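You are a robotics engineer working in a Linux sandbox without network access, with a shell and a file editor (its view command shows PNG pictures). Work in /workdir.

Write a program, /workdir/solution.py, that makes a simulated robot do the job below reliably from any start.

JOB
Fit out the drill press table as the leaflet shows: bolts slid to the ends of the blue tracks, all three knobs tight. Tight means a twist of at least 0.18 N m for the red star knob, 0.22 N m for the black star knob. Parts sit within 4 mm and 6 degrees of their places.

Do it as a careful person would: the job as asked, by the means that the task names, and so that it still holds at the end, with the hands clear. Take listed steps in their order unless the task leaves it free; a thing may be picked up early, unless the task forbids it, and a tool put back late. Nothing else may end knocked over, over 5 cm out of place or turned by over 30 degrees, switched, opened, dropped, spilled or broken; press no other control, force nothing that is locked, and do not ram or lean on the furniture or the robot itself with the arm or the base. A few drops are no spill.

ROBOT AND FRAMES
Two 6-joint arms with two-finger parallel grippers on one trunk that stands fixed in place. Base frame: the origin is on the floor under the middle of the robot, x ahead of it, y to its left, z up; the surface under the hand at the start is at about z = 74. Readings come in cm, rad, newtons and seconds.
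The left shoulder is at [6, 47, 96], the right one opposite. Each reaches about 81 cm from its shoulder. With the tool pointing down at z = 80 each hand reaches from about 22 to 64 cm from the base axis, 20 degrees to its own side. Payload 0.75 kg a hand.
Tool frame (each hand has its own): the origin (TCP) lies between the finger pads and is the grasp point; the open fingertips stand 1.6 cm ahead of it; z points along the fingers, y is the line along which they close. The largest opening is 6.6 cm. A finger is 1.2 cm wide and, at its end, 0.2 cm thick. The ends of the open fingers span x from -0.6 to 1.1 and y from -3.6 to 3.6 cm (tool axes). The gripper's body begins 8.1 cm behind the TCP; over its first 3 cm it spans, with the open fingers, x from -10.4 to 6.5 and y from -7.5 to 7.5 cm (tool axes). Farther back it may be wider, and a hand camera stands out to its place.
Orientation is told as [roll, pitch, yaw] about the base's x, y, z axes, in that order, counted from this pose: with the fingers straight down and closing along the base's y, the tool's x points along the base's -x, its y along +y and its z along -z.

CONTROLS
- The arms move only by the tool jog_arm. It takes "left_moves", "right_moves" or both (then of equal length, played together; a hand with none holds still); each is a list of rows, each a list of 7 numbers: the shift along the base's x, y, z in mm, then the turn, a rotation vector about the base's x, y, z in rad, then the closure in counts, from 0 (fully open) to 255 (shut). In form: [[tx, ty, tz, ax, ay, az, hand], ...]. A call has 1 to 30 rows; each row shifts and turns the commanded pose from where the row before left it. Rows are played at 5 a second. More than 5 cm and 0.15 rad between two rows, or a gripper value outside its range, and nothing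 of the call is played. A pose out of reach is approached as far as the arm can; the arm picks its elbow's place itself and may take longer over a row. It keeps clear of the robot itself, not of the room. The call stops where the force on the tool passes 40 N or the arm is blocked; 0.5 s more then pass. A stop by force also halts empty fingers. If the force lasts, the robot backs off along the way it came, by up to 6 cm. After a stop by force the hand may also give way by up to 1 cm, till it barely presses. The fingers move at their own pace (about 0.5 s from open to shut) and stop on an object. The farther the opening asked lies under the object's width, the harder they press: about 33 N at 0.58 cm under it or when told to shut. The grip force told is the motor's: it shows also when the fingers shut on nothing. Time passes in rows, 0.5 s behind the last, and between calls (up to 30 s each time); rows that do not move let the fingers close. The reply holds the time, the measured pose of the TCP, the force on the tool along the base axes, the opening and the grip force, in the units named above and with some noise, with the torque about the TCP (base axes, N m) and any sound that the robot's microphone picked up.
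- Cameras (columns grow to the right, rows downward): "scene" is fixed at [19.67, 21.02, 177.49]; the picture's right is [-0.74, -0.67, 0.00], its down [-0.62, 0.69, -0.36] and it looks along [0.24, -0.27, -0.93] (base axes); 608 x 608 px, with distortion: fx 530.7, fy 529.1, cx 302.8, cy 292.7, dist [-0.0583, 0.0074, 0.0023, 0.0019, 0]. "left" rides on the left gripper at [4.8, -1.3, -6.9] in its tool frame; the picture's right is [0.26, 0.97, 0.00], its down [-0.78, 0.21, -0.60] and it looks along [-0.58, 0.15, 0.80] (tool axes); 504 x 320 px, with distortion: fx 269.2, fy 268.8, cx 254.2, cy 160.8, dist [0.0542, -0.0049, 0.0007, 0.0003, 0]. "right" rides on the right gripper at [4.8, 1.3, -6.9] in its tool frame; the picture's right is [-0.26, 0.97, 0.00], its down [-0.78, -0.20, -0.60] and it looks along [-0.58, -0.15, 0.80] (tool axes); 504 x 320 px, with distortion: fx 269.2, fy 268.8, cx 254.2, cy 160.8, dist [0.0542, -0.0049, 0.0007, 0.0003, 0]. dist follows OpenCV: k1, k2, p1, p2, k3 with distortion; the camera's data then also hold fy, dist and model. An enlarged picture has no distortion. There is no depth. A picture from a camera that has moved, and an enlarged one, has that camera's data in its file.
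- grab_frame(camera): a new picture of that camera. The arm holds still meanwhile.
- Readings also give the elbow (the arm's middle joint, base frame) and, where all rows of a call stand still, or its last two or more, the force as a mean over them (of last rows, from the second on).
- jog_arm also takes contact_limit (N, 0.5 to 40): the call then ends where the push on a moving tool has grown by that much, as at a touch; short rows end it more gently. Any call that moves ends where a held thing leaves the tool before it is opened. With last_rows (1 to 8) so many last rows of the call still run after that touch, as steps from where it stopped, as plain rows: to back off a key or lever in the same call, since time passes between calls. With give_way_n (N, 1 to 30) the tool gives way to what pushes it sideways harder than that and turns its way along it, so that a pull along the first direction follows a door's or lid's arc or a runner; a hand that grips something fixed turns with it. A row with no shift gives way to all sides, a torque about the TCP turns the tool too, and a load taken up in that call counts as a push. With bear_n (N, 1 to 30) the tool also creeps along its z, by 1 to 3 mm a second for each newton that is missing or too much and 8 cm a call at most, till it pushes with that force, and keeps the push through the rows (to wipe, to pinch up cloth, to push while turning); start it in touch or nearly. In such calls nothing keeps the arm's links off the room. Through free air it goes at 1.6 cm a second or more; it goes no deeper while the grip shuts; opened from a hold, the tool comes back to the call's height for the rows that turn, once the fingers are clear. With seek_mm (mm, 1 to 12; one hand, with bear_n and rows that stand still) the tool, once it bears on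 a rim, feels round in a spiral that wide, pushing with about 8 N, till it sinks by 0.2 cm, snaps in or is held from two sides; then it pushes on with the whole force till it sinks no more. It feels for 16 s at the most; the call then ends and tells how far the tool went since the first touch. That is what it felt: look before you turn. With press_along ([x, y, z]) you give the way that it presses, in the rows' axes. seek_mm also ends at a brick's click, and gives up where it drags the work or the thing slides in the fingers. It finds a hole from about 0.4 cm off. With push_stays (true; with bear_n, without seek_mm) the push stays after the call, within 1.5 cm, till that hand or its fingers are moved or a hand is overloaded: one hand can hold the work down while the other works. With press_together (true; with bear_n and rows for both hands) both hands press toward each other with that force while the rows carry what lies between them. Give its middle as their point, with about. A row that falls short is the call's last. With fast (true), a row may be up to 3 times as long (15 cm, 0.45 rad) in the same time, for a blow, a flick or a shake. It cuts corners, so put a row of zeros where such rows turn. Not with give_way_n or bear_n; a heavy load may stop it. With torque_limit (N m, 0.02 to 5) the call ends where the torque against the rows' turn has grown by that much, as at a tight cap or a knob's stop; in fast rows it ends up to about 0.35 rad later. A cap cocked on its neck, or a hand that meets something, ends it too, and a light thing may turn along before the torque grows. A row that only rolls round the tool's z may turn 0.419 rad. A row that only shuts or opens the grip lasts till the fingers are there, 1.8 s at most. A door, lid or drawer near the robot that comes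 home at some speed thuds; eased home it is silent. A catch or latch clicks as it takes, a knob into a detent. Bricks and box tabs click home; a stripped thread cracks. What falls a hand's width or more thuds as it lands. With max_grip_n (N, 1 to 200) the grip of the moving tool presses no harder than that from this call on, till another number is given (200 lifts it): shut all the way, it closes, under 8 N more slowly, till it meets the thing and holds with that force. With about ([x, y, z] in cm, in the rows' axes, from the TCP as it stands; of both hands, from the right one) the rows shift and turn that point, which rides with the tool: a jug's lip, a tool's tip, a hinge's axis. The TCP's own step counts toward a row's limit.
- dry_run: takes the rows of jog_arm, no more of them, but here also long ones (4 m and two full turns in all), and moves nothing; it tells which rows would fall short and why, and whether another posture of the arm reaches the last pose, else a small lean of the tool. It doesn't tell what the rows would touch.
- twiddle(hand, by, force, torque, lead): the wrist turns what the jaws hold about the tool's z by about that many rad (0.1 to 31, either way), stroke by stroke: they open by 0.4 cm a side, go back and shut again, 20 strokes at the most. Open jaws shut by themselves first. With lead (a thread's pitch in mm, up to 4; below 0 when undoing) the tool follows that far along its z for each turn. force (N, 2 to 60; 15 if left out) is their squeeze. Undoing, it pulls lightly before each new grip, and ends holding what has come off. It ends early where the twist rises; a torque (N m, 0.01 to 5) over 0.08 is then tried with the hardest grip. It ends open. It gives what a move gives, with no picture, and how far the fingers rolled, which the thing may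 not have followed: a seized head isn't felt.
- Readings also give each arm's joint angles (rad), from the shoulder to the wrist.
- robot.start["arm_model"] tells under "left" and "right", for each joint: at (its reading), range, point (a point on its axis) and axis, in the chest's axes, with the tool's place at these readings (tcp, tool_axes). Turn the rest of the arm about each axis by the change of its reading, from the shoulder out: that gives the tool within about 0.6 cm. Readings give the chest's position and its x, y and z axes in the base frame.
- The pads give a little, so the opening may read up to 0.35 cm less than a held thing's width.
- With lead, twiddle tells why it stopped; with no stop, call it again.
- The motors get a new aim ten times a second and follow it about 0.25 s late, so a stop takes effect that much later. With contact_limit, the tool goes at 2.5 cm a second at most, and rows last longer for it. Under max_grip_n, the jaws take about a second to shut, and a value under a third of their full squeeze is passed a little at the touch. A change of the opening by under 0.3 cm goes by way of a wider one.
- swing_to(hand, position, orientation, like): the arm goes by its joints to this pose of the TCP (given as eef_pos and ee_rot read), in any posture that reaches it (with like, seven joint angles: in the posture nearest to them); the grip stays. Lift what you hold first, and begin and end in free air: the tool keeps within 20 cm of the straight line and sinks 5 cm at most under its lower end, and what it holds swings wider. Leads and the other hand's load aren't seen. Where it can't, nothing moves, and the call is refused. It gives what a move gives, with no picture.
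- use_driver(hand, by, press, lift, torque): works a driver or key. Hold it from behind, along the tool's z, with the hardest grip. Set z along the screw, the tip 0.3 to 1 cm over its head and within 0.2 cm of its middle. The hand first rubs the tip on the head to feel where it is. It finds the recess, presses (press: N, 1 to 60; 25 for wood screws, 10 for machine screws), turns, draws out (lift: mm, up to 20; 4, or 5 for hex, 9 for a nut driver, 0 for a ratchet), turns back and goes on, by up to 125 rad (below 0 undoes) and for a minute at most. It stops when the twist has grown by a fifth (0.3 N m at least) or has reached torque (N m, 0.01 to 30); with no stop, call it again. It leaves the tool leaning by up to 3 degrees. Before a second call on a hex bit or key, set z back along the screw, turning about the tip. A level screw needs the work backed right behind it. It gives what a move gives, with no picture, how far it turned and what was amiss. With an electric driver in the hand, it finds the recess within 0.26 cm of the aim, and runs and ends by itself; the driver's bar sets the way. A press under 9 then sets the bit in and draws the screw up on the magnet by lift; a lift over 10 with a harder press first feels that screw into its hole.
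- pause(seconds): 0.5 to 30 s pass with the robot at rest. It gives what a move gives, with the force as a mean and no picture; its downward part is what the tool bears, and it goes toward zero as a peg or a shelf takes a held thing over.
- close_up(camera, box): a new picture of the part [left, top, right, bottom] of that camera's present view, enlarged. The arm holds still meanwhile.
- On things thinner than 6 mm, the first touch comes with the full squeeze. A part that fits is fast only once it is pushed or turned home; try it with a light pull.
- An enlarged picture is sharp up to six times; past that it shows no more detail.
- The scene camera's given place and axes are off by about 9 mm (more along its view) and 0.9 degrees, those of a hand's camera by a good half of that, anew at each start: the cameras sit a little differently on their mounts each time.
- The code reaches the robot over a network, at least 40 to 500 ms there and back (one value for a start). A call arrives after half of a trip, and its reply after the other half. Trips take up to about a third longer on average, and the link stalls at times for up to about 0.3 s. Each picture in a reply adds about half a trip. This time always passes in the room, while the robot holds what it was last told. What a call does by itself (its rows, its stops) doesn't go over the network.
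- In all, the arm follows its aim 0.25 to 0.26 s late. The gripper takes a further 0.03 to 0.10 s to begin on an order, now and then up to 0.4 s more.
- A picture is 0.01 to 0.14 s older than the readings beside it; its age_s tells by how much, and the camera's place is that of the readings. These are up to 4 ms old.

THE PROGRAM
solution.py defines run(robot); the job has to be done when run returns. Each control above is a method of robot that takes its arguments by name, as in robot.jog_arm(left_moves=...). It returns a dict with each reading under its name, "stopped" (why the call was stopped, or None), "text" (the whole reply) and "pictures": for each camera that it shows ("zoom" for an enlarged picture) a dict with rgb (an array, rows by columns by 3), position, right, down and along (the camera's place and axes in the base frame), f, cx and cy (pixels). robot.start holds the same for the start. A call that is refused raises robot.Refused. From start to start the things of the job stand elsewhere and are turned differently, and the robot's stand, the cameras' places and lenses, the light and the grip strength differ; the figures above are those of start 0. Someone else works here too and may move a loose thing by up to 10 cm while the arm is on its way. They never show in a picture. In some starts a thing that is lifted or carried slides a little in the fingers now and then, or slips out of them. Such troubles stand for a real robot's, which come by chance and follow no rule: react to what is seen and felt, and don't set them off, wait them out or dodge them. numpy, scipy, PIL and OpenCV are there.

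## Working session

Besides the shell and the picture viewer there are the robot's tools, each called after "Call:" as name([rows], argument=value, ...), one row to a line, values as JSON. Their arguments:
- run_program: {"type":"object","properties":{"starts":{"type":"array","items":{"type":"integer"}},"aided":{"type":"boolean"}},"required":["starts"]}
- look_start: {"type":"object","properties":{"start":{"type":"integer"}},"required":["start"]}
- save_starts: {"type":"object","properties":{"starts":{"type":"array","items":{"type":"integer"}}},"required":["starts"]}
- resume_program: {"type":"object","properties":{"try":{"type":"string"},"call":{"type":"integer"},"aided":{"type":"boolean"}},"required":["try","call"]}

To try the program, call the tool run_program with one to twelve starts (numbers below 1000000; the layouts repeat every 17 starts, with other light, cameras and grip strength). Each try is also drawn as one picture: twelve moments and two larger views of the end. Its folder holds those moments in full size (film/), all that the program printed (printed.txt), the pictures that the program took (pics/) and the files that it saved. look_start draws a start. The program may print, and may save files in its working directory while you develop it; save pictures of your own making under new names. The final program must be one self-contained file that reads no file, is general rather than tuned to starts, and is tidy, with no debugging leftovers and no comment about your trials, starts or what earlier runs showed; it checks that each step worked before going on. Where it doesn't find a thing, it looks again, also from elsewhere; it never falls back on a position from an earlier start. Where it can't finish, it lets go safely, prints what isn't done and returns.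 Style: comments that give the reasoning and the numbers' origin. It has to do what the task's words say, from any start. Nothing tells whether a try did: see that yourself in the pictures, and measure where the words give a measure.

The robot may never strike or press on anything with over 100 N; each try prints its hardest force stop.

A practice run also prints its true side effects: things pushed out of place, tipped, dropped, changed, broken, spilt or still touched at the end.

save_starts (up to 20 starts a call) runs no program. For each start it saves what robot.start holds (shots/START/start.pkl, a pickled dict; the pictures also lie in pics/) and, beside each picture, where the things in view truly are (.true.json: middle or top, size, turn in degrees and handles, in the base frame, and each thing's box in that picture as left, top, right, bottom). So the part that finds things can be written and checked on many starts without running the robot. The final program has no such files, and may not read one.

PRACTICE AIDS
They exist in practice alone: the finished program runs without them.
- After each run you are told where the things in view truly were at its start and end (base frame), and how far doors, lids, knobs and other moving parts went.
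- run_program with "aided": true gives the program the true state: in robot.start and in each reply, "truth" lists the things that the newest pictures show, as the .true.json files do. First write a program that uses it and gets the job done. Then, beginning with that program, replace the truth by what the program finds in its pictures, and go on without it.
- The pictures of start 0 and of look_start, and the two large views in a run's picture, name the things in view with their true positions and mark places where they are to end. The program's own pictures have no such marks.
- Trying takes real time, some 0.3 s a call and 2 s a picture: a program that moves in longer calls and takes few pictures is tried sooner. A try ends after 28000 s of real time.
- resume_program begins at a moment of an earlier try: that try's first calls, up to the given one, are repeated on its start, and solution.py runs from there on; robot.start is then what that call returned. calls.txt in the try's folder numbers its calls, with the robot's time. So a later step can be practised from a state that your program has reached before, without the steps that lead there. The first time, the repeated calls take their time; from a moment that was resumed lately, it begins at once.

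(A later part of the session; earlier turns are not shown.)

```bash
cd /workdir; cat src/i_handle.py src/j_plan.py
```

```text
# ---------------------------------------------------------------- picking and placing

LEANS = np.radians([0, 10, 18, 25, 31, 36])  # a leaning tool reaches up to 12 cm farther
SEATED = np.array([0.1, 0.1, 0.03, 0.005, 0.005, 0.02])  # the play of a part in its seat
SLIP = np.array([0.3, 0.02, 0.3, 0.008, 0.08, 0.008])  # between the pads, in the tool's axes
# Where to aim in turn, in cm, when a part does not go in: within the fits' chamfers.
FEELERS = 0.13 * np.array([(0, 0), (0, 0), (1, 0), (-1, 0), (0, 1), (0, -1)])


class Part(Thing):
    """A thing that is handled, and the ways in which the fingers may hold it.

    The pads close over width, on the point middle, bite cm behind the
    fingertips and side cm to the camera's side of the TCP. Setting it down on
    its way counts as much as detour in strain.
    """

    def __init__(self, belief, name, shape, width, middle, bite, headings, side=0.3,
                 opening=OPENING, detour=1.0):
        super().__init__(belief, name, shape)
        self.width, self.opening, self.detour = width, opening, detour
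        self.pad, self.middle = np.array([side, 0, TIP - bite]), np.array(middle, float)
        self.grips = np.array([pointing(self.middle, heading, lean) @ shift(*-self.pad)
                               for heading in np.radians(headings) for lean in LEANS])
        self.leaning = np.tile(LEANS > 0, len(headings))
        self.turns = np.array([level(0, 0, 0, a) for a in np.arange(0, 6.2, shape.period)])
        self.seat = self.entrance = None  # where it belongs, and where it is put in
        self.grip = None  # the number of the grip by which it was last taken

    def askew(self, yaw):
        """How much of a turn counts. A star or a ring may be turned anyhow."""
        return wrap(yaw, self.shape.period) * (self.shape.period > 1.1)

    def engaged(self):
        """Whether it is a bolt in its track or a knob on its thread, and so cannot be lifted."""
        x, y, z = self.seat.miss(self)[:3]
        if self.entrance:
            return np.hypot(x, z) < 0.5 and 0.5 > y > TRACK_MOUTH - FENCE_Y - 0.5
        return self.seat.upright and np.hypot(x, y) < 0.4 and -0.5 < z < self.seat.entry


class Seat:
    """A place on a host, or on the bench.

    A part meets it entry cm above the place, and is let go release cm above it.
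    """

    def __init__(self, host, local, entry=0.0, release=0.0, upright=False):
        self.host, self.local, self.upright = host, local, upright
        self.entry, self.release = entry, release

    def pose(self, x=0.0, y=0.0, z=0.0):
        return (self.host.pose() if self.host else np.eye(4)) @ self.local @ shift(x, y, z)

    def on_table(self):
        """Its pose in the table's axes, once its host is in place."""
        return self.host.seat.on_table() @ self.local if self.host.seat else self.local

    def miss(self, part):
        """How far a part is shifted and turned from here."""
        T = inv(self.pose()) @ part.pose()
        return step_of(T @ level(0, 0, 0, part.askew(yaw_of(T)) - yaw_of(T)))


class Handler(Cell):
    """Picks parts up and sets them down, guided by the hand's camera."""

    def holding(self, part, places, upright=False, margin=0.3):
        """The strain of holding a part at these places: by arm, place and grip."""
        poses = places[..., None, :, :] @ part.grips
        cost = np.array([arm.chain.strain(poses, margin) for arm in self.arms])
        return np.where(part.leaning & upright, np.inf, cost)

    def choose(self, part, targets, costs):
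        """The best arm, target and grip for which there is room, and their cost.

        The costs are those of holding the part at the targets: by arm, target and grip.
        """
        def has_room(T, points):
            return self.clearance(T, part.opening, points) > 0.75

        here, points = part.pose(), self.obstacles()
        picking = self.holding(part, here)
        if part.parent in self.arms:
            picking[:] = np.inf
            picking[self.arms.index(part.parent), part.grip] = 0
        else:
            picking[:, [not has_room(here @ grip, points) for grip in part.grips]] = np.inf
        total, points = costs + picking[:, None], self.obstacles(part)
        for index in np.argsort(total, None)[:min(400, np.isfinite(total).sum())]:
            a, target, g = np.unravel_index(index, total.shape)
            if has_room(targets[target] @ part.grips[g], points):
                return self.arms[a], target, g, total.flat[index]
        return None, None, None, np.inf

    def fetch(self, part, targets, costs):
        """Pick a part up for the best of the targets. Returns the arm and the target's number."""
        for _ in range(4):
            arm, target, part.grip = self.choose(part, targets, costs)[:3]
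            if not arm:
                raise Failed(f"no hand can take the {part.name} where it has to go")
            if arm.held or self.grasp(arm, part, part.grips[part.grip]):
                return arm, target
        raise Failed(f"the {part.name} could not be gripped")

    def grasp(self, arm, part, grip):
        """Shut the fingers on a part. False if it was elsewhere, or they missed it."""
        planned = part.pose()
        self.travel(arm, arm.drawn_in(planned @ grip @ shift(1.5, 0, -7)))
        arm.grip(part.opening)
        self.spot(arm.picture(), part)
        moved = step_of(inv(planned) @ part.pose())
        if norm(moved[:3]) > 1.0 or abs(moved[5]) > 0.25:
            return False
        # Look again with the fingertips just above it, where little is left to go wrong.
        above = shift(z=part.shape.high[2] - part.middle[2] + TIP - part.pad[2] + 0.9)
        arm.follow(arm.line(above @ part.pose() @ grip))
        middle = apply(part.pose(), part.middle)
        self.spot(arm.picture(middle, 2 * part.shape.radius + 4), part)
        if norm(apply(part.pose(), part.middle) - middle) > 1.0:
            return False
        arm.settle(above @ part.pose() @ grip, part.pad, 0.2, 3)
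        arm.follow(arm.line(part.pose() @ grip), 1.0)
        near = arm.settle(part.pose() @ grip, part.pad, (0.12, 0.12, 0.07), 8)
        if not near and norm(arm.miss(part.pose() @ grip, part.pad)[:3]) > 0.3:
            return False
        return self.shut(arm, part, grip)

    @staticmethod
    def shut(arm, part, grip):
        """If the fingers meet the part, it rides in the hand from now on, squared up by the pads."""
        arm.grip(0)
        if not -0.5 < arm.gap - part.width < 0.5:
            arm.grip(part.opening)
            return False
        seen = inv(arm.pose()) @ part.pose()
        held = pose(turn([0, turn_of((seen @ grip)[:3, :3])[1], 0]) @ grip[:3, :3].T)
        held[:3, 3] = apply(seen, part.middle) * (1, 0, 1) - held[:3, :3] @ part.middle
        part.put(held, np.zeros(6), arm)
        part.loosen([0.1, 0.04, 0.05, 0.015, 0.02, 0.03], arm.pose() @ shift(*part.pad))
        arm.held = part
        return True

    def watch(self, arm, seat, size=None):
        """Look at the held part and at its seat, since either may have moved."""
        part = arm.held
        picture = arm.picture(apply(part.pose(), part.shape.high[2] / 3 * UP) if size else None, size)
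        if not self.fit(picture, part, 0.45, np.outer((0.04, 1, 3), SLIP),
                        arm.pose() @ shift(*part.pad)):
            raise Failed(f"the {part.name} is not to be made out in the hand")
        if seat.host:
            base, *upper = *seat.host.supports()[::-1], seat.host
            self.spot(picture, base)
            for thing in upper:
                self.fit(picture, thing, 0.55)

    def aim(self, arm, seat, lift):
        """Of the part's turns that look alike, the one that is held best above its seat."""
        poses = seat.pose(z=lift) @ arm.held.turns @ inv(arm.held.local())
        costs = arm.chain.strain(poses, -0.4)
        if np.isinf(costs.min()):
            raise Failed(f"the hand does not reach the {arm.held.name}'s place")
        return arm.held.turns[costs.argmin()]

    def lower(self, arm, seat):
        """Guide the held part into its seat, down to where it is to be let go."""
        part, size = arm.held, 2 * arm.held.shape.radius + 4
        facing = self.aim(arm, seat, seat.entry)

        def goal(height, aside=(0, 0)):
            return seat.pose(*aside, height) @ facing @ inv(part.local())

        self.travel(arm, arm.drawn_in(goal(seat.entry + 4)))
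        self.watch(arm, seat)
        inside = max(seat.release, seat.entry - 0.7)
        for aside in FEELERS:
            arm.follow(arm.line(goal(seat.entry + 0.7)), 1.5)
            self.watch(arm, seat, size)
            foot = part.local()[:3, 3]
            arm.settle(goal(seat.entry + 0.25, aside), foot, (0.06, 0.06, 0.12))
            for height in sorted({inside, seat.release}, reverse=True):
                arm.follow(arm.line(goal(height - 0.1, aside), pitch=0.5), 0.5)
                arm.settle(goal(height - 0.1, aside), foot, (0.3, 0.3, 0.1), 2)
                self.watch(arm, seat, size)
                if seat.miss(part)[2] > height + 0.15 + 0.3 * (inside - height):
                    break
            else:
                return
        raise Failed(f"the {part.name} does not go into its place")

    @staticmethod
    def release(arm, seat, spread, gap):
        """Open the fingers; the part should now lie in this seat."""
        part, arm.held = arm.held, None
        yaw = yaw_of(inv(seat.pose()) @ part.pose())
        part.put(seat.local @ level(0, 0, 0, yaw - part.askew(yaw)), spread, seat.host)
        arm.grip(gap)

    def let_go(self, arm, seat, spread=SEATED):
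        self.release(arm, seat, spread, min(arm.held.width + 1.6, OPENING))
        arm.follow(arm.line(shift(z=4) @ arm.pose()), 1.5)
        arm.grip(OPENING)

    @staticmethod
    def close_look(arm, part):
        """Back off till the part shows just above the fingertips, and take a close-up of it."""
        middle = apply(part.pose(), part.shape.high[2] / 2 * UP)
        x, _, z = apply(inv(arm.pose()), middle)
        far = max(z + 1.5, part.shape.radius + 4)
        arm.follow(arm.line(arm.drawn_in(arm.pose() @ shift(x + 0.36 * far - 2.3, 0, z - far))))
        return arm.picture(middle, 2 * part.shape.radius + 6)

    def inspect(self, arm, part, seat):
        """Whether a part lies in its seat, with room to spare on the task's 4 mm and 6 degrees."""
        picture = self.close_look(arm, part)
        self.spot(picture, part.supports()[-1])
        if not self.fit(picture, part, 0.55, np.outer((0, 1), [0.4, 0.4, 0.4, 0.1, 0.1, 0.1])):
            raise Lost(part)
        miss = seat.miss(part)
        return norm(miss[:3]) < 0.27 and norm(miss[3:]) < 0.07


# ---------------------------------------------------------------- planning

PLATFORM = 16.0  # the front edge of the robot's own platform, as the scene camera shows it
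FOOTPRINT = rectangle(-14, 14, -9.5, 9.5)
# Before each track's mouth, a bolt and the fingers on it need a lane.
LANES = [rectangle(x - 2.5, x + 2.5, TRACK_MOUTH - 4.5, TRACK_MOUTH) for x in (-TRACK_X, TRACK_X)]


def outside(points, box):
    """The level distance of points from a rectangle that lies along their axes."""
    return norm(np.maximum(0, np.maximum(box[0] - points[..., :2], points[..., :2] - box[2])))


class Planner(Handler):
    """Decides where the table goes, and where parts are set down on their way."""

    STRIDE = 1.5  # cm between the table's possible places

    def bench_room(self, points):
        """How far points lie inside the bench's edge."""
        return inset(points, apply(self.camera.pose(), self.outline))

    def seating(self, part, tables, margin=0.3):
        """The strain at a part's seat, for each pose of the table: by arm, pose, turn and grip."""
        seat = part.entrance or part.seat
        local = seat.on_table() @ shift(z=seat.entry)
        cost = self.holding(part, (tables @ local)[:, None] @ part.turns, seat.upright, margin)
        if part.entrance:  # a bolt goes 5 cm in with this grip, and better all the way
            inside, home = (self.holding(part, (tables @ X)[:, None] @ part.turns, False, margin)
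                            for X in (local @ shift(y=5), part.seat.on_table()))
            other = home.min((0, 2, 3), keepdims=True) + 1.0
            cost = np.maximum(np.maximum(cost, inside), np.minimum(home, other))
        return cost

    def effort(self, part, tables, margin=0.3):
        """The strain of fitting a part, for each pose of the table: at once, and by a detour."""
        seating = self.seating(part, tables, margin).min(2)
        picking = self.holding(part, part.pose())
        return ((seating + picking[:, None]).min((0, 2)),
                seating.min((0, 2)) + min(picking.min(), 9) + part.detour)

    def spots(self, part, reserved):
        """Poses at which a part can be set down, on the bench or on the table's front strip."""
        table, radius = self.table.pose(), part.shape.radius
        local = grid(np.arange(-70, 70, 2.0), np.arange(-70.8, 70, 2.0)).reshape(-1, 3)
        on_table = outside(local, FOOTPRINT) == 0
        local[on_table, 2] = TABLE_TOP
        places = apply(table, local)
        near = (self.bench_room(places) > 2) & (places[:, 0] < 60) & (abs(places[:, 1]) < 55)
        foot = part.shape.top[::len(part.shape.top) // 40] * (1, 1, 0)
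        points, found = np.r_[self.obstacles(part), reserved], []
        trees = [cKDTree(points[points[:, 2] > BENCH + z, :2]) for z in (0, TABLE_TOP + 0.2)]
        for yaw in np.arange(0, 6.2, np.pi / 6):
            feet = local[:, None] + apply(level(0, 0, 0, yaw), foot)
            strip = outside(feet, rectangle(-8.3, 8.3, -9.0, -4.6)).max(1) == 0
            for tree, fit in zip(trees, (near & ~on_table, strip)):
                room = apply(table, feet[fit])
                free = ((tree.query(room[..., :2])[0].min(1) > 3.5 - 0.1 * radius)
                        & (on_table[fit] | (self.bench_room(room).min(1) > 2)))
                found += list(spread_over(table @ level(0, 0, 0, yaw),
                                          places[fit][free] - table[:3, 3]))
        return np.array(found).reshape(-1, 4, 4)

    def detours(self, part, way):
        """Spots clear of the table's way, and the strain of going by each to the part's seat."""
        ground = np.concatenate([grid(*(np.linspace(*box[[0, 2], i], 15) for i in (0, 1)))
                                 for box in (FOOTPRINT, *LANES)]).reshape(-1, 3)
        table = self.table.pose()
        spots = self.spots(part, (apply(table, ground + UP) + way[:, None]).reshape(-1, 3))
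        if way.any():  # on the table, it would be where the hand has to pull
            spots = spots[spots[:, 2, 3] < BENCH + 1]
        seating = self.seating(part, spread_over(table, way[-1:])).min(2)
        holding = self.holding(part, spots, margin=1.0)
        onward = np.minimum((holding + seating).min((0, 2)), holding.min((0, 2)) + 6)
        far = norm(spots[:, :2, 3] - part.pose()[:2, 3])
        return spots, holding + (onward + 0.005 * far)[:, None]

    def route(self):
        """The best way to slide the table, as level shifts, and the parts that lie in that way."""
        T, stride = self.table.pose(), self.STRIDE
        cells = grid(np.arange(-19, 8), np.arange(-26, 27))
        shifts, here = stride * cells, (19, 26)
        moved = norm(shifts) > 0

        def distance(thing, boxes):
            points = apply(inv(T), apply(thing.pose(), thing.shape.top))
            points = points[thing.shape.top[:, 2] < 6]
            return np.array([np.min([outside(points - s @ T[:3, :3], box) for box in boxes])
                             for s in shifts.reshape(-1, 3)]).reshape(moved.shape)

        # What a place costs. One that is still to be reached needs 1 cm more of room.
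        corners = apply(T, np.c_[FOOTPRINT, np.zeros(4)])
        over = np.maximum(0, -self.bench_room(corners + shifts[:, :, None]).min(-1))
        cost = np.where(over < 4.5 - moved, 0.4 * over, np.inf) + 0.7 * moved
        lanes = apply(T, np.c_[np.concatenate(LANES), np.zeros(8)])
        cost += 0.5 * np.maximum(0, PLATFORM + 5 - lanes[:, 0].min() - shifts[..., 0])
        things = [t for t in self.things if t.known and t.parent is None and t is not self.table]
        prices = np.array([t.detour if isinstance(t, Part) else 1e3 for t in things])
        room = np.array([distance(t, [FOOTPRINT]) for t in things])
        wanted = np.minimum(np.where(prices < 1e3, 3.0, 2.0), room[:, here[0], here[1]] - 0.3)
        touched = room < wanted[:, None, None]
        blocking = np.array([distance(t, LANES) <= 0.7 * moved for t in things])
        cost[(touched | blocking)[prices == 1e3].any(0)] = np.inf
        possible = np.isfinite(cost)
        for part in self.parts:
            for fresh, margin in ((possible & moved, 1.2), (possible & ~moved, 0.4)):
                cost[fresh] += np.minimum(*self.effort(part, spread_over(T, shifts[fresh]), margin))
            possible = np.isfinite(cost)

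        # What the way there costs: straight, or with one corner.
        pulling = self.holding(self.table, spread_over(T, shifts.reshape(-1, 3)))
        gripped = np.isfinite(pulling.min((0, 2))).reshape(moved.shape)
        best, result = 1e3, None
        for i, j in np.argwhere(possible):
            end = shifts[i, j]
            for via in (end / 2, *(axis * (end @ axis) for axis in (*np.eye(3)[:2], *T.T[:2, :3]))):
                length = norm(via) + norm(end - via)
                way = np.r_[np.linspace(0 * via, via, int(norm(via)) + 2),
                            np.linspace(via, end, int(norm(end - via)) + 2)[1:]]
                at = tuple(np.clip(np.rint(way[:, :2] / stride).astype(int) + here, 0,
                                   np.array(moved.shape) - 1).T)
                hit = touched[:, at[0], at[1]].any(1) | blocking[:, i, j]
                total = cost[i, j] + prices @ hit + 0.03 * length
                if total < best and (not length or gripped[at].all() and over[at].max() < 4.5):
                    best, result = total, (way, [t for t, h in zip(things, hit) if h])
        if result is None:
            raise Failed("there is no place for the table where the hands reach all its seats")
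        self.plan_cost = best
        return result
```

```bash
cd /workdir; cat src/k_job.py src/dev.py; cat src/exp14.py
```

```text
# ---------------------------------------------------------------- the job

WRIST = 2.62  # strokes of five sixths of a turn, within the last joint's range of 3.05
TIGHT = 0.4  # N m


class Job(Planner):
    """The leaflet's steps."""

    def __init__(self, robot):
        super().__init__(robot)
        add, around = self.add, range(0, 360, 15)
        # The table is gripped by the strip between its pocket and its front edge.
        strip = POCKET_Y - POCKET_WIDTH / 2 - TRACK_MOUTH
        self.table = add(Part, "table", TABLE, strip, (0, TRACK_MOUTH + strip / 2, 2.0), 0.45,
                         (0, 180))
        self.board = add(Thing, "hardware board", BOARD)
        self.fence = add(Part, "fence", FENCE, 4.0, (0, 0, 2.6), 1.0, (0, 180), detour=2.0)
        self.insert = add(Part, "insert", INSERT, 5.6, (0, 0, 1.1), 0.4, (0, 90, 180, 270))
        self.block = add(Part, "stop block", STOP_BLOCK, 3.6, (0, 0, 3.35), 0.45, (90, 270))
        # A knob is held in two opposite hollows, on the axis that the wrist turns about.
        self.knobs = [add(Part, name, shape, width, (0, 0, 1.55), 0.8, range(0, 360, 60), side=0)
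                      for name, shape, width in [("black knob", BLACK_KNOB, 3.55)] * 2
                      + [("red knob", RED_KNOB, 2.65)]]
        self.bolts = [add(Part, "bolt", BOLT, 0.79, (0, 0, 4.6), 0.8, around, opening=2.8,
                          detour=3.0) for _ in range(2)]
        # A washer overhangs its rib on two sides; there the fingers get past it.
        self.washers = [add(Part, "washer", WASHER, 2.4, (0, 0, WASHER_TOP / 2), 0.3,
                            (60, 90, 120, 240, 270, 300), opening=3.8, detour=3.0)
                        for _ in range(2)]
        self.leaflet = add(Thing, "leaflet", LEAFLET)
        self.parts = [*self.bolts, self.insert, self.fence, *self.washers, *self.knobs[:2],
                      self.block, self.knobs[2]]
        for parts, places, z in ((self.bolts, BOLT_PLACES, BOLT_SEAT),
                                 (self.washers, WASHER_PLACES, RIB_TOP)):
            for part, x in zip(parts, places):
                part.put(shift(x, 0, z), part.resting(0.1) * (1, 1, 1, 1, 1, 0.5), self.board)

    def assign_seats(self):
        """Of two like parts, the one that lies farther left goes to the track farther left."""
        def leftward(parts):
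            return sorted(parts, key=lambda part: part.pose()[1, 3])

        table, fence = self.table, self.fence
        tracks = np.array([-TRACK_X, TRACK_X]) * (1 if table.pose()[1, 0] > 0 else -1)
        fence_top = TABLE_TOP + FENCE_TOP - CHANNEL_FLOOR  # above a bolt's foot
        free = BOLT_LENGTH - fence_top  # of a bolt, above the fence
        for x, bolt, washer, knob in zip(tracks, leftward(self.bolts), leftward(self.washers),
                                         leftward(self.knobs[:2])):
            bolt.seat = Seat(table, shift(x, FENCE_Y, CHANNEL_FLOOR))
            bolt.entrance = Seat(table, shift(x, TRACK_MOUTH - HEAD_LENGTH / 2 - 0.3,
                                              (CHANNEL_FLOOR + CHANNEL_ROOF - HEAD_HEIGHT) / 2))
            washer.seat = Seat(bolt, shift(z=fence_top), free, free - 0.5)
            knob.seat = Seat(bolt, shift(z=fence_top + WASHER_TOP), free - WASHER_TOP,
                             free - WASHER_TOP - 0.1, upright=True)
        self.insert.seat = Seat(table, shift(0, POCKET_Y, POCKET_FLOOR), 1.4, 0.85)
        fence.seat = Seat(table, shift(0, FENCE_Y, TABLE_TOP), FENCE_TOP + free)
        self.block.seat = Seat(fence, shift(STUD_X, 0, FENCE_TOP - BLOCK_ROOF), BLOCK_ROOF, 0.3)
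        block_top = FENCE_TOP + BLOCK_TOP - BLOCK_ROOF
        self.knobs[2].seat = Seat(fence, shift(STUD_X, 0, block_top), STUD_TOP - block_top,
                                  STUD_TOP - block_top - 0.1, upright=True)

    # ---- getting ready

    def survey(self):
        """Find everything. Seeing the same things from the hands calibrates the arms."""
        for arm in self.arms:
            self.park(arm)
        for arm in self.arms:
            if not any(self.calibrate(arm) for _ in range(3)):
                raise Failed(f"the {arm.side} camera does not show its fingers")
        self.find([self.leaflet], needed=False)
        self.find([self.table, self.board, self.fence, self.insert, self.block, *self.knobs])
        for arm in self.arms:
            own = min((self.fence, self.board),
                      key=lambda thing: norm(thing.pose()[:3, 3] - arm.chain.shoulder))
            for thing in (self.table, own):
                picture = self.visit(arm, thing)
                for other in self.things:
                    if other.known and not other.parent and other not in (thing, self.leaflet):
                        self.fit(picture, other, 0.65)
        self.assign_seats()

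    def place_table(self):
        """Slide the table to where the hands reach its seats, after clearing the way."""
        for _ in range(8):
            way, blocking = self.route()
            if not blocking and not way.any():
                return
            for part in blocking:
                self.set_aside(part, *self.detours(part, way))
            if not blocking:
                self.pull(way)
        raise Failed("the table does not get to its place")

    def pull(self, way):
        table = self.table
        places = spread_over(table.pose(), way)
        worst = np.maximum.accumulate(self.holding(table, places), 1)
        arm, last = self.fetch(table, places, worst - 0.3 * np.arange(len(way))[:, None])
        if norm(step_of(inv(places[0]) @ table.pose())[:3]) < 1.5:
            start = arm.pose()
            arm.follow([arm.joints_for(shift(*s) @ start) for s in way[:last + 1]], 1.5)
            arm.settle(shift(*way[last]) @ start, tolerance=0.3, tries=2)
        T = table.pose()
        self.let_go(arm, Seat(None, level(*T[:2, 3], BENCH, yaw_of(T))), table.resting(0.7))
        self.visit(arm, table)

    def set_aside(self, part, spots, costs):
        """Set a part down on the best of these spots."""
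        table = self.table.pose()
        arm, k = self.fetch(part, shift(z=0.6) @ spots, costs)
        seat = (Seat(self.table, inv(table) @ spots[k]) if spots[k, 2, 3] > BENCH + 1
                else Seat(None, spots[k]))
        self.lower(arm, seat)
        self.let_go(arm, seat, part.resting(0.25))
        self.spot(self.close_look(arm, part), part)

    def bring(self, part):
        """Get a part into a hand that can take it to its seat, if need be by a detour."""
        seat = part.entrance or part.seat
        for detours_made in range(3):
            targets = seat.pose(z=seat.entry + 0.5) @ part.turns
            seating = self.seating(part, self.table.pose()[None])[:, 0]
            direct = self.choose(part, targets, seating)[3] - part.detour - 2 * detours_made
            if direct < 0:
                break
            spots, costs = self.detours(part, np.zeros((1, 3)))
            if direct <= self.choose(part, shift(z=0.6) @ spots, costs)[3]:
                break
            self.set_aside(part, spots, costs)
        return self.fetch(part, targets, seating)[0]

    # ---- the steps

    def feed(self, bolt):
        """Bring a bolt's head into the mouth of its track.

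        The head has only 1 mm of play up and down. But its nose fits 3.5 mm
        deep between the lips, so it comes in high, sinks there onto the
        channel's floor, and goes on from that height.
        """
        arm, seat = self.bring(bolt), bolt.entrance
        facing = self.aim(arm, seat, 0)

        def goal(forward, up):
            return seat.pose(0, forward, up) @ facing @ inv(bolt.local())

        mouth = seat.pose(y=HEAD_LENGTH / 2 + 1.5)[:3, 3]
        self.travel(arm, arm.drawn_in(goal(next(
            (y for y in (-0.7, 2, 4, 6) if arm.sees(goal(y, 4), mouth)), 9), 4)))
        self.watch(arm, seat)
        arm.follow(arm.line(arm.drawn_in(goal(-0.7, 2.5))))
        for up in (0.3, 0.3, 0.5, 0.15, 0.6):
            arm.follow(arm.line(goal(-0.7, up + 0.3)), 1.5)
            self.watch(arm, seat, 8)
            foot = bolt.local()[:3, 3]
            arm.settle(goal(0, up), foot, 0.12, 6)
            arm.settle(goal(0.35, up), foot, (0.12, 0.12, 0.15), 3)
            arm.settle(goal(0.8, up), foot, 0.25, 2)
            arm.settle(goal(0.9, up - 0.5), foot, (0.3, 0.3, 0.12), 3)
            arm.settle(goal(1.6, -0.05), foot, 0.25, 2)
            self.watch(arm, seat, 8)
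            if seat.miss(bolt)[1] > 1.0 and seat.miss(bolt)[2] < 0.3:  # on the lips it is 0.7 up
                return self.slide(arm, goal(1.6, 0))
        raise Failed("the bolt does not go into its track")

    def slide(self, arm, start):
        """Slide the held bolt towards the end of its track, as far as this grip reaches."""
        bolt, along = arm.held, self.table.pose()[:3, 1]
        left = -bolt.seat.miss(bolt)[1] + 0.2  # a little more, to be sure that it is home
        poses = spread_over(start, np.outer(np.linspace(0, left, int(left) + 2), along))
        poses = poses[np.cumprod(np.isfinite(arm.chain.strain(poses, -0.4))) > 0]
        for leg in np.array_split(poses, len(poses) // 5 + 1):
            if not arm.follow([arm.joints_for(T) for T in leg], 1.0):
                break
            arm.settle(leg[-1], tolerance=0.12, tries=2)
        short = min(bolt.seat.miss(bolt)[1], 0)
        self.let_go(arm, Seat(self.table, bolt.seat.local @ shift(y=short)),
                    SEATED * (0.5, 3, 1, 3, 3, 3))
        return self.inspect(arm, bolt, bolt.seat) and bolt.seat.miss(bolt)[1] > -0.13

    def fit_bolt(self, bolt):
        home = not bolt.engaged() and self.feed(bolt)
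        for _ in range(4):
            if home:
                return
            way = spread_over(bolt.pose(), np.outer(
                np.linspace(0, -bolt.seat.miss(bolt)[1], 8), self.table.pose()[:3, 1]))
            worst = np.maximum.accumulate(self.holding(bolt, way), 1)
            arm = self.fetch(bolt, way, worst - 0.5 * np.arange(8)[:, None])[0]
            home = self.slide(arm, shift(z=0.05) @ arm.pose())
        if not home:
            raise Failed("the bolt does not slide to the end of its track")

    def fit_plain(self, part):
        arm = self.bring(part)
        self.lower(arm, part.seat)
        self.let_go(arm, part.seat)
        if not self.inspect(arm, part, part.seat):
            raise Failed(f"the {part.name} does not sit in its place")

    def stroke(self, arm):
        """Turn the held knob on, to the wrist's end or till it resists. True once it is tight."""
        goal = arm.joints_for(shift(z=-0.1) @ arm.pose())  # it sinks by the thread's pitch
        goal[5] = WRIST
        for _ in range(4):
            free = arm.follow([goal], torque_limit=0.12)
            say('  stroke', free, 'q6 %.2f tw %.2f' % (arm.q[5], arm.twist()), np.round(arm.reply[arm.side + '_force']), np.rint(1e3 * (arm.command - arm.q)), arm.held.seat.miss(arm.held)[:3])
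            if free and arm.twist() < 0.15:
                return False
            for count in range(40):
                if arm.q[5] > WRIST + 0.3:
                    return False
                arm.roll(0.02)
                say('  tighten q6 %.3f tw %.2f' % (arm.q[5], arm.twist()), np.round(arm.reply[arm.side + '_force']), np.rint(1e3 * (arm.command - arm.q)), 'gap %.2f' % arm.gap)
                if arm.twist() > TIGHT:
                    return True
                if count > 4 and arm.twist() < 0.12:
                    break
        return False

    def regrip(self, arm):
        """Let the knob stand on its thread, turn the wrist back, and take it again."""
        knob, seat = arm.held, arm.held.seat
        miss = seat.miss(knob)
        self.release(arm, Seat(seat.host, seat.local @ shift(z=np.clip(miss[2], 0, seat.entry))),
                     SEATED * (1, 1, 5, 2, 2, 3), OPENING)
        arm.roll(-np.round((arm.q[5] + WRIST) / knob.shape.period) * knob.shape.period)
        picture = arm.picture()
        self.spot(picture, self.table)
        if not self.fit(picture, knob, 0.45, np.outer((0, 1), [0.3, 0.3, 0.3, 0.05, 0.05, 0.2])):
            raise Lost(knob)
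        say('  regrip', seat.miss(knob)[:3], versus(self, knob), Dev.seen[-2:])
        grip = min(knob.grips[~knob.leaning],
                   key=lambda grip: norm(arm.miss(knob.pose() @ grip, knob.pad)[3:]))
        # Gripping it a little towards the track's end keeps the bolt there.
        home = np.clip(-(inv(self.table.pose()) @ knob.pose())[1, 3] + FENCE_Y, 0, 0.15)
        arm.settle(shift(*home * self.table.pose()[:3, 1]) @ knob.pose() @ grip, knob.pad,
                   (0.07, 0.07, 0.15), 6)
        if not self.shut(arm, knob, grip):
            raise Lost(knob)

    def fit_knob(self, knob):
        seat = knob.seat
        if knob.engaged():
            here = knob.pose()[None]
            arm = self.fetch(knob, here, self.holding(knob, here, upright=True))[0]
        else:
            arm = self.bring(knob)
            self.lower(arm, seat)
        for _ in range(20):  # twice as many strokes as the thread is long
            if self.stroke(arm):
                break
            self.regrip(arm)
        else:
            raise Failed(f"the {knob.name} does not get tight")
        self.let_go(arm, seat, SEATED * (1, 1, 1, 1, 1, 20))
        if not self.inspect(arm, knob, seat):
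            raise Failed(f"the {knob.name} does not sit in its place")

    def fit_part(self, part):
        (self.fit_bolt if part.entrance else
         self.fit_knob if part.seat.upright else self.fit_plain)(part)

    # ---- when a step fails

    def recover(self, trouble):
        """Get the hands out of the way, and find again whatever is not where it was."""
        for arm in self.arms:
            part = arm.held
            if part and (part is self.table or part.engaged()):
                host = part.seat and part.seat.host
                self.let_go(arm, Seat(host, inv(host.pose()) @ part.pose() if host
                                      else part.pose()), part.resting(0.3))
            elif not part:
                arm.grip(OPENING)
            self.park(arm)
        if isinstance(trouble, Lost):
            self.find([trouble.thing])

    def attempt(self, step, *details):
        for left in range(4, -1, -1):
            try:
                return step(*details)
            except Failed as trouble:
                if not left:
                    raise
                print(f"Trying again: {trouble}.")
                self.recover(trouble)

    def do(self):
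        self.attempt(self.survey)
        self.attempt(self.place_table)
        for part in self.parts:
            self.attempt(self.fit_part, part)
        for arm in self.arms:
            self.park(arm)


def run(robot):
    Job(robot).do()
# ================================================================ development only
import ctypes, gzip, os, pickle, sys, threading, time, traceback, types
np.set_printoptions(precision=2, suppress=True, linewidth=200)
LIMIT = 3600; TRUTH = {}
class Dev:
    n = 0; shares = []; seen = []; log = []; truth = {}; pics = 0; t0 = 0; t = 0; k = 0
    def __init__(s, robot):
        s.r = robot; s.start = robot.start; s.Refused = robot.Refused; s.keep('start', {}, robot.start)
    def keep(s, name, kw, r):
        d = {k: v for k, v in r.items() if k not in ('pictures', 'text')}
        if r.get('stopped') or name not in ('jog_arm', 'grab_frame', 'close_up', 'start', 'swing_to'):
            note('   #%d %s %s' % (Dev.n, name, ' | '.join(l for l in r['text'].split('\n') if not l.startswith(('left_', 'right_', 'chest', 't:')) and 'joints allow' not in l)))
        else:
            for l in r['text'].split('\n'):
                if 'sound' in l or 'heard' in l: note('   #%d %s' % (Dev.n, l))
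        Dev.t = r.get('t', Dev.t); Dev.log.append((name, kw, d))
        if r.get('truth'):
            Dev.truth = r['truth']
            for t in r['truth']: TRUTH[t['name'], tuple(t['centre'])] = t
    def __getattr__(s, name):
        def call(**kw):
            if time.time() - Dev.t0 > LIMIT: raise KeyboardInterrupt('watchdog')
            Dev.n += 1; Dev.pics += name in ('grab_frame', 'close_up')
            r = getattr(s.r, name)(**kw); s.keep(name, kw, r); return r
        return call
def note(*a):
    if os.environ.get('MOCK') or os.environ.get('NOSNAP'): print(*a, flush=True)
    else:
        with open('trace.txt', 'a') as f: print(*a, file=f)
def say(*a): note('[%d t%.0f]' % (Dev.n, Dev.t), *a)
def true_of(name):
    return [(t['centre'], t['yaw'], t['tilt']) for t in Dev.truth if name in t['name']]
def overlay(picture, thing, others, label):
    back = inv(picture.camera.pose())
    scene = [(t.shape, back @ t.pose(), t.pose()[2, :3]) for t in {thing, *others} if t.known]
    e = Edges(picture, thing.shape, back @ thing.pose(), scene)
    if not hasattr(picture, 'vis'):
        picture.vis = np.ascontiguousarray(np.clip(picture.rgb[..., ::-1], 0, 255).astype(np.uint8)); Dev.k += 1; picture.tag = '%04d_%d' % (Dev.n, Dev.k % 10); picture.line = 0
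    if len(e.points):
        e.scan(3); off, ok = e.pick(np.zeros(len(e.points)), 1.5)
        for q, o in zip(e.pixels, ok): cv2.circle(picture.vis, tuple(np.rint(q * 16).astype(int).tolist()), 14, (0, 255, 0) if o else (255, 0, 255), -1, cv2.LINE_AA, 4)
    picture.line += 1
    cv2.putText(picture.vis, label, (3, picture.vis.shape[0] + 8 - 13 * picture.line), 0, 0.42, (0, 255, 255), 1)
    cv2.imwrite('o%s.jpg' % picture.tag, picture.vis, [1, 88])
_align = align
def align(picture, thing, others, *a, **k):
    r = _align(picture, thing, others, *a, **k); Dev.shares.append('%s %.2f' % (thing.name[:5], r[0] or -1))
    return r
_fit = Cell.fit
def fit(self, picture, thing, *a, **k):
    Dev.shares = []; r = _fit(self, picture, thing, *a, **k); Dev.seen.append(' '.join(Dev.shares[:1] + [s.split()[-1] for s in Dev.shares[1:]]))
    if not os.environ.get('MOCK') and any('-1' not in s for s in Dev.shares): overlay(picture, thing, self.scenery(), Dev.seen[-1] + ' %s' % r)
    return r
Cell.fit = fit
_confirm = Cell.confirm
def confirm(self, eye, picture, thing, *a):
    Dev.shares = []; r = _confirm(self, eye, picture, thing, *a); note('   confirm %s %s %s %.2f' % (thing.name, a[0][:2, 3], ' '.join(s.split()[-1] for s in Dev.shares), r[0])); return r
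Cell.confirm = confirm
def truth_for(thing):
    key = {'table': 'press table', 'black knob': 'black', 'red knob': 'red star', 'fence': 'cherry fence'}.get(thing.name, thing.name)
    c = apply(thing.pose(), thing.shape.high[2] / 2 * UP); ts = [t for t in Dev.truth if key in t['name']]
    return min(ts, key=lambda t: norm(c - t['centre'])) if ts else None
def versus(job, part):
    """Belief and truth of a part in the table's axes."""
    T = inv(job.table.pose()) @ part.pose(); c = apply(T, part.shape.high[2] / 2 * UP)
    s = '%s bel %s y%.0f t%.1f' % (part.name, c, np.degrees(yaw_of(T)), np.degrees(np.arccos(min(1, T[2, 2]))))
    a, b = truth_for(part), truth_for(job.table)
    if a and b:
        B = level(*b['centre'][:2], BENCH, yaw_of(job.table.pose()) + np.clip(wrap(np.radians(b['yaw']) - yaw_of(job.table.pose())), -1, 1) * (abs(wrap(np.radians(b['yaw']) - yaw_of(job.table.pose()))) > .02))
        s += ' | true-bel %s y%.0f tilt %s' % (apply(inv(B), a['centre']) - c, np.degrees(wrap(np.radians(a['yaw'] - b['yaw']) - yaw_of(T), part.shape.period)), a['tilt'])
    return s
def named_shapes():
    return {**{k: v for k, v in globals().items() if isinstance(v, Shape)}}
def register():
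    m = types.ModuleType('solution'); m.__dict__.update(globals()); sys.modules['solution'] = m
    for v in list(globals().values()):
        if isinstance(v, type) and v.__module__ == __name__: v.__module__ = 'solution'
def snap(job, name, a, k):
    if os.environ.get('MOCK') or os.environ.get('NOSNAP'): return
    names = {id(v): n for n, v in named_shapes().items()}
    class P(pickle.Pickler):
        def persistent_id(s, o):
            if isinstance(o, Shape): return ('shape', names.get(id(o)))
            if isinstance(o, Dev): return ('robot',)
            if isinstance(o, dict) and 'stopped' in o: return ('reply', pickle.dumps({k: v for k, v in o.items() if k not in ('pictures', 'arm_model')}))
            if isinstance(o, np.ndarray) and o.ndim == 3 and o.size > 300000: return ('rgb', getattr(o, 'shape'))
    with gzip.open('s%04d_%s.pkl' % (Dev.n, name), 'wb', 1) as f: P(f).dump((job, name, a, k, Dev.n, Dev.pics))
def unsnap(path, robot):
    class U(pickle.Unpickler):
        def persistent_load(s, p):
            return named_shapes().get(p[1]) if p[0] == 'shape' else robot if p[0] == 'robot' else pickle.loads(p[1]) if p[0] == 'reply' else None
        def find_class(s, module, name):
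            return globals()[name] if module == 'solution' else super().find_class(module, name)
    job, name, a, k, Dev.n, Dev.pics = U(gzip.open(path)).load()
    for arm in job.arms: arm.note(arm.reply) if 0 else refresh(arm)
    return job, name, a, k
def refresh(arm):
    if not hasattr(arm, 'jaws'): arm.jaws = arm.fingers[0]; arm.jaws.name = 'fingers'; arm.jaws.put(np.eye(4), np.zeros(6), arm)
    arm.jaws.shape = jaws_shape(round(arm.gap, 2))
def trace(cls, name, after=None, before=None):
    f = getattr(cls, name)
    def g(self, *a, **k):
        if not any(isinstance(x, Picture) for x in a): snap(self, name, a, k)
        if before: say(name, before(self, *a, **k))
        r = f(self, *a, **k)
        if after: say(name, after(self, r, *a, **k), '<%s>' % ', '.join(Dev.seen[-5:])); Dev.seen = []
        return r
    setattr(cls, name, g)
def errs(j):
    out = []
    for t in j.things:
        if not t.known or t.parent: continue
        key = {'table': 'press table', 'black knob': 'black', 'red knob': 'red star', 'fence': 'cherry fence'}.get(t.name, t.name)
        ts = [x for x in TRUTH.values() if key in x['name']]; P = t.pose()
        if ts and t.name != 'leaflet':
            x = min(ts, key=lambda x: norm(P[:2, 3] - x['centre'][:2])); out.append('%s %.1f/%.0f' % (t.name[:3], norm(P[:2, 3] - x['centre'][:2]), np.degrees(wrap(yaw_of(P) - np.radians(x['yaw']), t.shape.period))))
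    return ' '.join(out) + ' leaf %s' % j.leaflet.known + ' off ' + ' '.join(str(np.rint(j.belief.x[a.offsets] * 1e3).astype(int)) for a in j.arms)
trace(Job, 'calibrate', lambda j, r, arm: '%s %s' % (r, j.belief.x[arm.camera.own][:3])); trace(Job, 'visit')
trace(Job, 'recover', before=lambda j, t: repr(t))
for _n in ('fit_bolt', 'fit_plain', 'fit_knob', 'place_table'): trace(Job, _n)
trace(Job, 'survey', lambda j, r: errs(j))
trace(Job, 'route', lambda j, r: '%s %s cost %.1f' % (r[0][-1], [t.name for t in r[1]], j.plan_cost))
trace(Job, 'grasp', lambda j, r, arm, part, grip: '%s %s %s gap %.2f lean %.0f miss %s' % (arm.side, part.name, r, arm.gap, np.degrees(np.arccos(-arm.pose()[2, 2])), arm.miss(part.pose() @ grip, part.pad)[:3]))
trace(Job, 'watch', lambda j, r, arm, seat, *a: 'miss %s %s hand %s F %s %s' % (seat.miss(arm.held)[:3], np.degrees(seat.miss(arm.held)[3:]).round(), apply(arm.held.local(), arm.held.middle) - arm.held.pad, np.round(arm.reply[arm.side + '_force']), versus(j, arm.held).split('|')[-1]))
trace(Job, 'inspect', lambda j, r, arm, part, seat: '%s %s %s' % (r, seat.miss(part)[:3], versus(j, part)))
trace(Job, 'set_aside', lambda j, r, part, *a: versus(j, part))
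trace(Job, 'pull', lambda j, r, way: errs(j))
def guarded(main):
    def run(robot):
        register(); Dev.t0 = time.time(); me = threading.get_ident(); done = threading.Event()
        def dog():
            last = -1
            while not done.wait(120):
                if Dev.n == last or time.time() - Dev.t0 > LIMIT + 60:
                    print('WATCHDOG', flush=True)
                    ctypes.pythonapi.PyThreadState_SetAsyncExc(ctypes.c_ulong(me), ctypes.py_object(KeyboardInterrupt))
                    if not done.wait(60): os._exit(3)
                last = Dev.n
        threading.Thread(target=dog, daemon=True).start()
        try: main(Dev(robot))
        except BaseException as e:
            m = '%r at %s' % (e, ' '.join('%s:%d' % (f.name, f.lineno) for f in traceback.extract_tb(e.__traceback__) if f.name != 'g')); print(m); say(m)
        finally:
            done.set(); print('end; pictures', Dev.pics, 'cpu %.0f real %.0f' % (time.process_time(), time.time() - Dev.t0)); pickle.dump(Dev.log, open('log.pkl', 'wb'))
    return run
def resumed(robot):
    import base64, io
    job, name, a, k = unsnap(io.BytesIO(base64.b64decode(SNAP)), robot)
    for arm in job.arms: arm.robot = robot; arm.reply = robot.start
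    return job, name, a, k
def run(robot):
    job = Job(robot); out = []
    for a in job.arms: job.park(a)
    arm = job.arms[int(robot.start['left_eef_pos'][0] * 100) % 2]; sg = np.sign(arm.chain.shoulder[1]); g = np.random.default_rng(int(robot.start['left_eef_pos'][1] * 100) % 1000)
    pt = np.array([0.3, 0, 1.3])
    for rep in range(4):
        for p, (r, lean) in enumerate(((36, 0), (48, 0), (56.5, 0), (63, 0.43), (58, 0.3))):
            h = -sg * (0.75 + 0.2 * g.normal())
            T = arm.drawn_in(pointing(apply(level(*arm.chain.shoulder[:2], 84, h), (r + g.normal() * .5, 0, 0)), h + (0.3 if p < 4 else 0.9) * g.normal() * (lean > 0) + 0.9 * g.normal() * (lean == 0), lean), 1.6)
            if np.isinf(arm.chain.strain(T)): continue
            job.travel(arm, arm.drawn_in(shift(z=4) @ T)); row = [arm.miss(arm.drawn_in(shift(z=4) @ T), pt)]
            for z in (0.9, 0.5):
                arm.settle(shift(z=z) @ T, pt); row.append(arm.miss(shift(z=z) @ T, pt))
            for k in range(2):
                arm.glide(T, pt, 0.5); row.append(arm.miss(shift(z=-0.5) @ T, pt))
            arm.follow(arm.line(shift(z=-1.2) @ T), 0.8, onward=True); row.append(arm.miss(shift(z=-1.2) @ T, pt))
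            a = g.uniform(0, 6.3); X = arm.drawn_in(shift(1.5 * np.cos(a), 1.5 * np.sin(a), -1.2) @ T)
            arm.follow(arm.line(X, pitch=0.5), 0.5); row.append(arm.miss(X, pt))
            arm.relax(); row.append(arm.miss(X, pt))
            out.append((p, np.array(row), arm.trim.copy(), h))
    pickle.dump(out, open('ilc.pkl', 'wb'))
```

```bash
cd /workdir; sed -i "s#'src/#'#" tmp/e1.py; PYTHONPATH=tmp python3 tmp/e1.py; ./build.sh dev src/exp14.py; cd tmp/w; timeout 300 python3 ../mock0.py 1 | tail -5; cat ../mock.py | head -150; cat ../mock0.py ../mockrun.py ../mockall.sh
```

```text
end; pictures 0 cpu 18 real 18
384.2999999999896 163
"""Kinematic mock robot: checks row limits and reach, no physics. Pictures are the start's."""
import pickle,json,numpy as np,sys
sys.path.insert(0,'/workdir/tmp')
from lib import Chain,pose,squared,turn,turn_of,norm,inv,JOINTS,SAG,FRICTION,DOWN,TICK,Rotation,Picture
class Mock:
    class Refused(Exception): pass
    def __init__(s,n):
        s.start=pickle.load(open('/workdir/shots/%d/start.pkl'%n,'rb'))
        s.truth=json.load(open('/workdir/shots/%d/pics/000_scene.true.json'%n))['things']; s.start['truth']=s.truth
        ch=pose(squared(s.start['chest axes']),s.start['chest position']); s.t=0; s.calls=0
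        s.a={}
        for k in ('left','right'):
            c=Chain(s.start['arm_model'][k],ch); q=np.array(s.start[k+'_joint angles'])[JOINTS]
            s.a[k]=dict(c=c,q=q,T=c.forward(q+SAG)[0],g=0,m=inv(c.forward(q)[0])@Picture(s.start['pictures'][k],None).read)
    def reply(s):
        s.calls+=1
        if s.calls>20000: raise KeyboardInterrupt('too many calls')
        r=dict(t=s.t,stopped=None,text='',truth=s.truth)
        for k,a in s.a.items():
            q=np.round(a['q']/TICK)*TICK; T=a['c'].forward(q)[0]
            r[k+'_eef_pos']=T[:3,3]; r[k+'_ee_rot']=Rotation.from_matrix(T[:3,:3]@DOWN).as_euler('xyz'); r[k+'_finger_gap']=6.6*(1-a['g']/255)
            r[k+'_force']=[0,0,0]; r[k+'_torque']=[0,0,0]; r[k+'_gripper_force']=0; r[k+'_joint angles']=list(np.insert(q,2,0))
        return r
    def jog_arm(s,left_moves=None,right_moves=None,**kw):
        for k,rows in (('left',left_moves),('right',right_moves)):
            if not rows: continue
            a=s.a[k]; assert 1<=len(rows)<=30
            for r in rows:
                assert np.isfinite(r).all() and norm(np.array(r[:3]))<=50 and norm(np.array(r[3:6]))<=(0.41 if norm(np.cross(r[3:6],a['T'][:3,2]))<0.002 else 0.15) and 0<=r[6]<=255,r
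                a['T']=pose(turn(r[3:6])@a['T'][:3,:3],a['T'][:3,3]+np.array(r[:3])/10); a['g']=r[6]
                c=a['c'].inverse(a['T']); assert norm(a['c'].forward(c)[0][:3,3]-a['T'][:3,3])<0.3,('out of reach',k,a['T'][:3,3])
                a['q']=np.clip(a['q'],c-SAG*1.2-FRICTION*.9,c-SAG*1.2+FRICTION*.9); s.t+=0.2
                assert a['c'].forward(a['q'])[0][2,3]>73.5,'in the bench'
        s.t+=0.7; return s.reply()
    def pic(s,k):
        p=dict(s.start['pictures'][k])
        if k in s.a:
            a=s.a[k]; T=a['c'].forward(np.round(a['q']/TICK)*TICK)[0]@a['m']; p.update(right=T[:3,0],down=T[:3,1],along=T[:3,2],position=T[:3,3])
        s.t+=0.2; s.calls+=1; return p
    def grab_frame(s,camera): return dict(text='',pictures={camera:s.pic(camera)})
    def close_up(s,camera,box): return dict(text='',pictures={'zoom':s.pic(camera)})
    def swing_to(s,hand,position,orientation,like=None):
        a=s.a[hand]; a['T']=pose(Rotation.from_euler('xyz',orientation).as_matrix()@DOWN,position); a['q']=a['c'].inverse(a['T']); return s.reply()
    def pause(s,seconds): s.t+=seconds; return s.reply()
    def twiddle(s,hand,**kw): s.a[hand]['g']=0; return s.reply()
import sys,os; os.environ['MOCK']='1'; sys.path[:0]=['/workdir','/workdir/tmp']
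import solution as S, mock
R=mock.Mock(int(sys.argv[1])); S.run(R); print(R.t,R.calls)
"""Kinematic run of the whole job with perception stubbed by the truth."""
import sys,os; os.environ['MOCK']='1'; sys.path[:0]=['/workdir','/workdir/tmp']
import numpy as np, solution as S, mock
from lay import truth
def main(n,quiet=False):
    tr=truth(n); R=mock.Mock(n)
    def find(j,things,needed=True):
        for a in j.arms: j.park(a)
        if j.outline is None:
            o=S.Survey(S.Picture(R.start['pictures']['scene'],j.camera)).bench(); j.outline=S.apply(S.inv(j.camera.pose()),np.c_[S.rectangle(min(27,np.sort(o[:,0])[1]),88,-60,70),np.full(4,74)])
        k=0
        for t in things:
            if t.name=='leaflet': t.put(S.level(67,2,74,-np.pi/2),np.zeros(6)); continue
            key={'table':'press table','black knob':'black','red knob':'red star','fence':'cherry fence'}.get(t.name,t.name)
            g=[x for x in tr if key in x['name']]; x=g[k if key=='black' else 0]; k+=key=='black'
            t.put(S.level(*x['centre'][:2],74,np.radians(x['yaw'])),np.zeros(6))
    S.Cell.find=find; S.Cell.fit=lambda *a,**k:True; S.Picture.cover=lambda *a:None
    g=S.Arm.grip
    def grip(a,gap,force=200):
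        import inspect
        f=inspect.currentframe().f_back
        g(a,f.f_locals['part'].width if gap==0 else gap,force)
    S.Arm.grip=grip
    def twist(a):
        k=a.held; k.n=getattr(k,'n',0)+1; return 0.5 if k.n>8 else 0.03
    S.Arm.twist=twist
    S.run(R)
if __name__=='__main__': main(int(sys.argv[1]))
cd /workdir/tmp/w; L=${@:-$(seq 0 16)}
echo $L | tr ' ' '\n' | OMP_NUM_THREADS=1 xargs -P2 -I{} sh -c 'timeout 250 python3 ../mockrun.py {} > m{}.txt 2>&1'
for n in $L; do echo "$n: aside: $(grep '] set_aside' m$n.txt | awk '{print $5}' | tr '\n' ' ') pulls $(grep -c ' pull ' m$n.txt) leans $(grep '] grasp' m$n.txt | sed 's/.*grasp \(.\)[a-z]* \(..\).*lean \([0-9]*\).*/\1\2\3/' | tr '\n' ' ') $(grep 'Failed\|Error' m$n.txt | tail -1) $(tail -1 m$n.txt | cut -d' ' -f1,2)"; done
```

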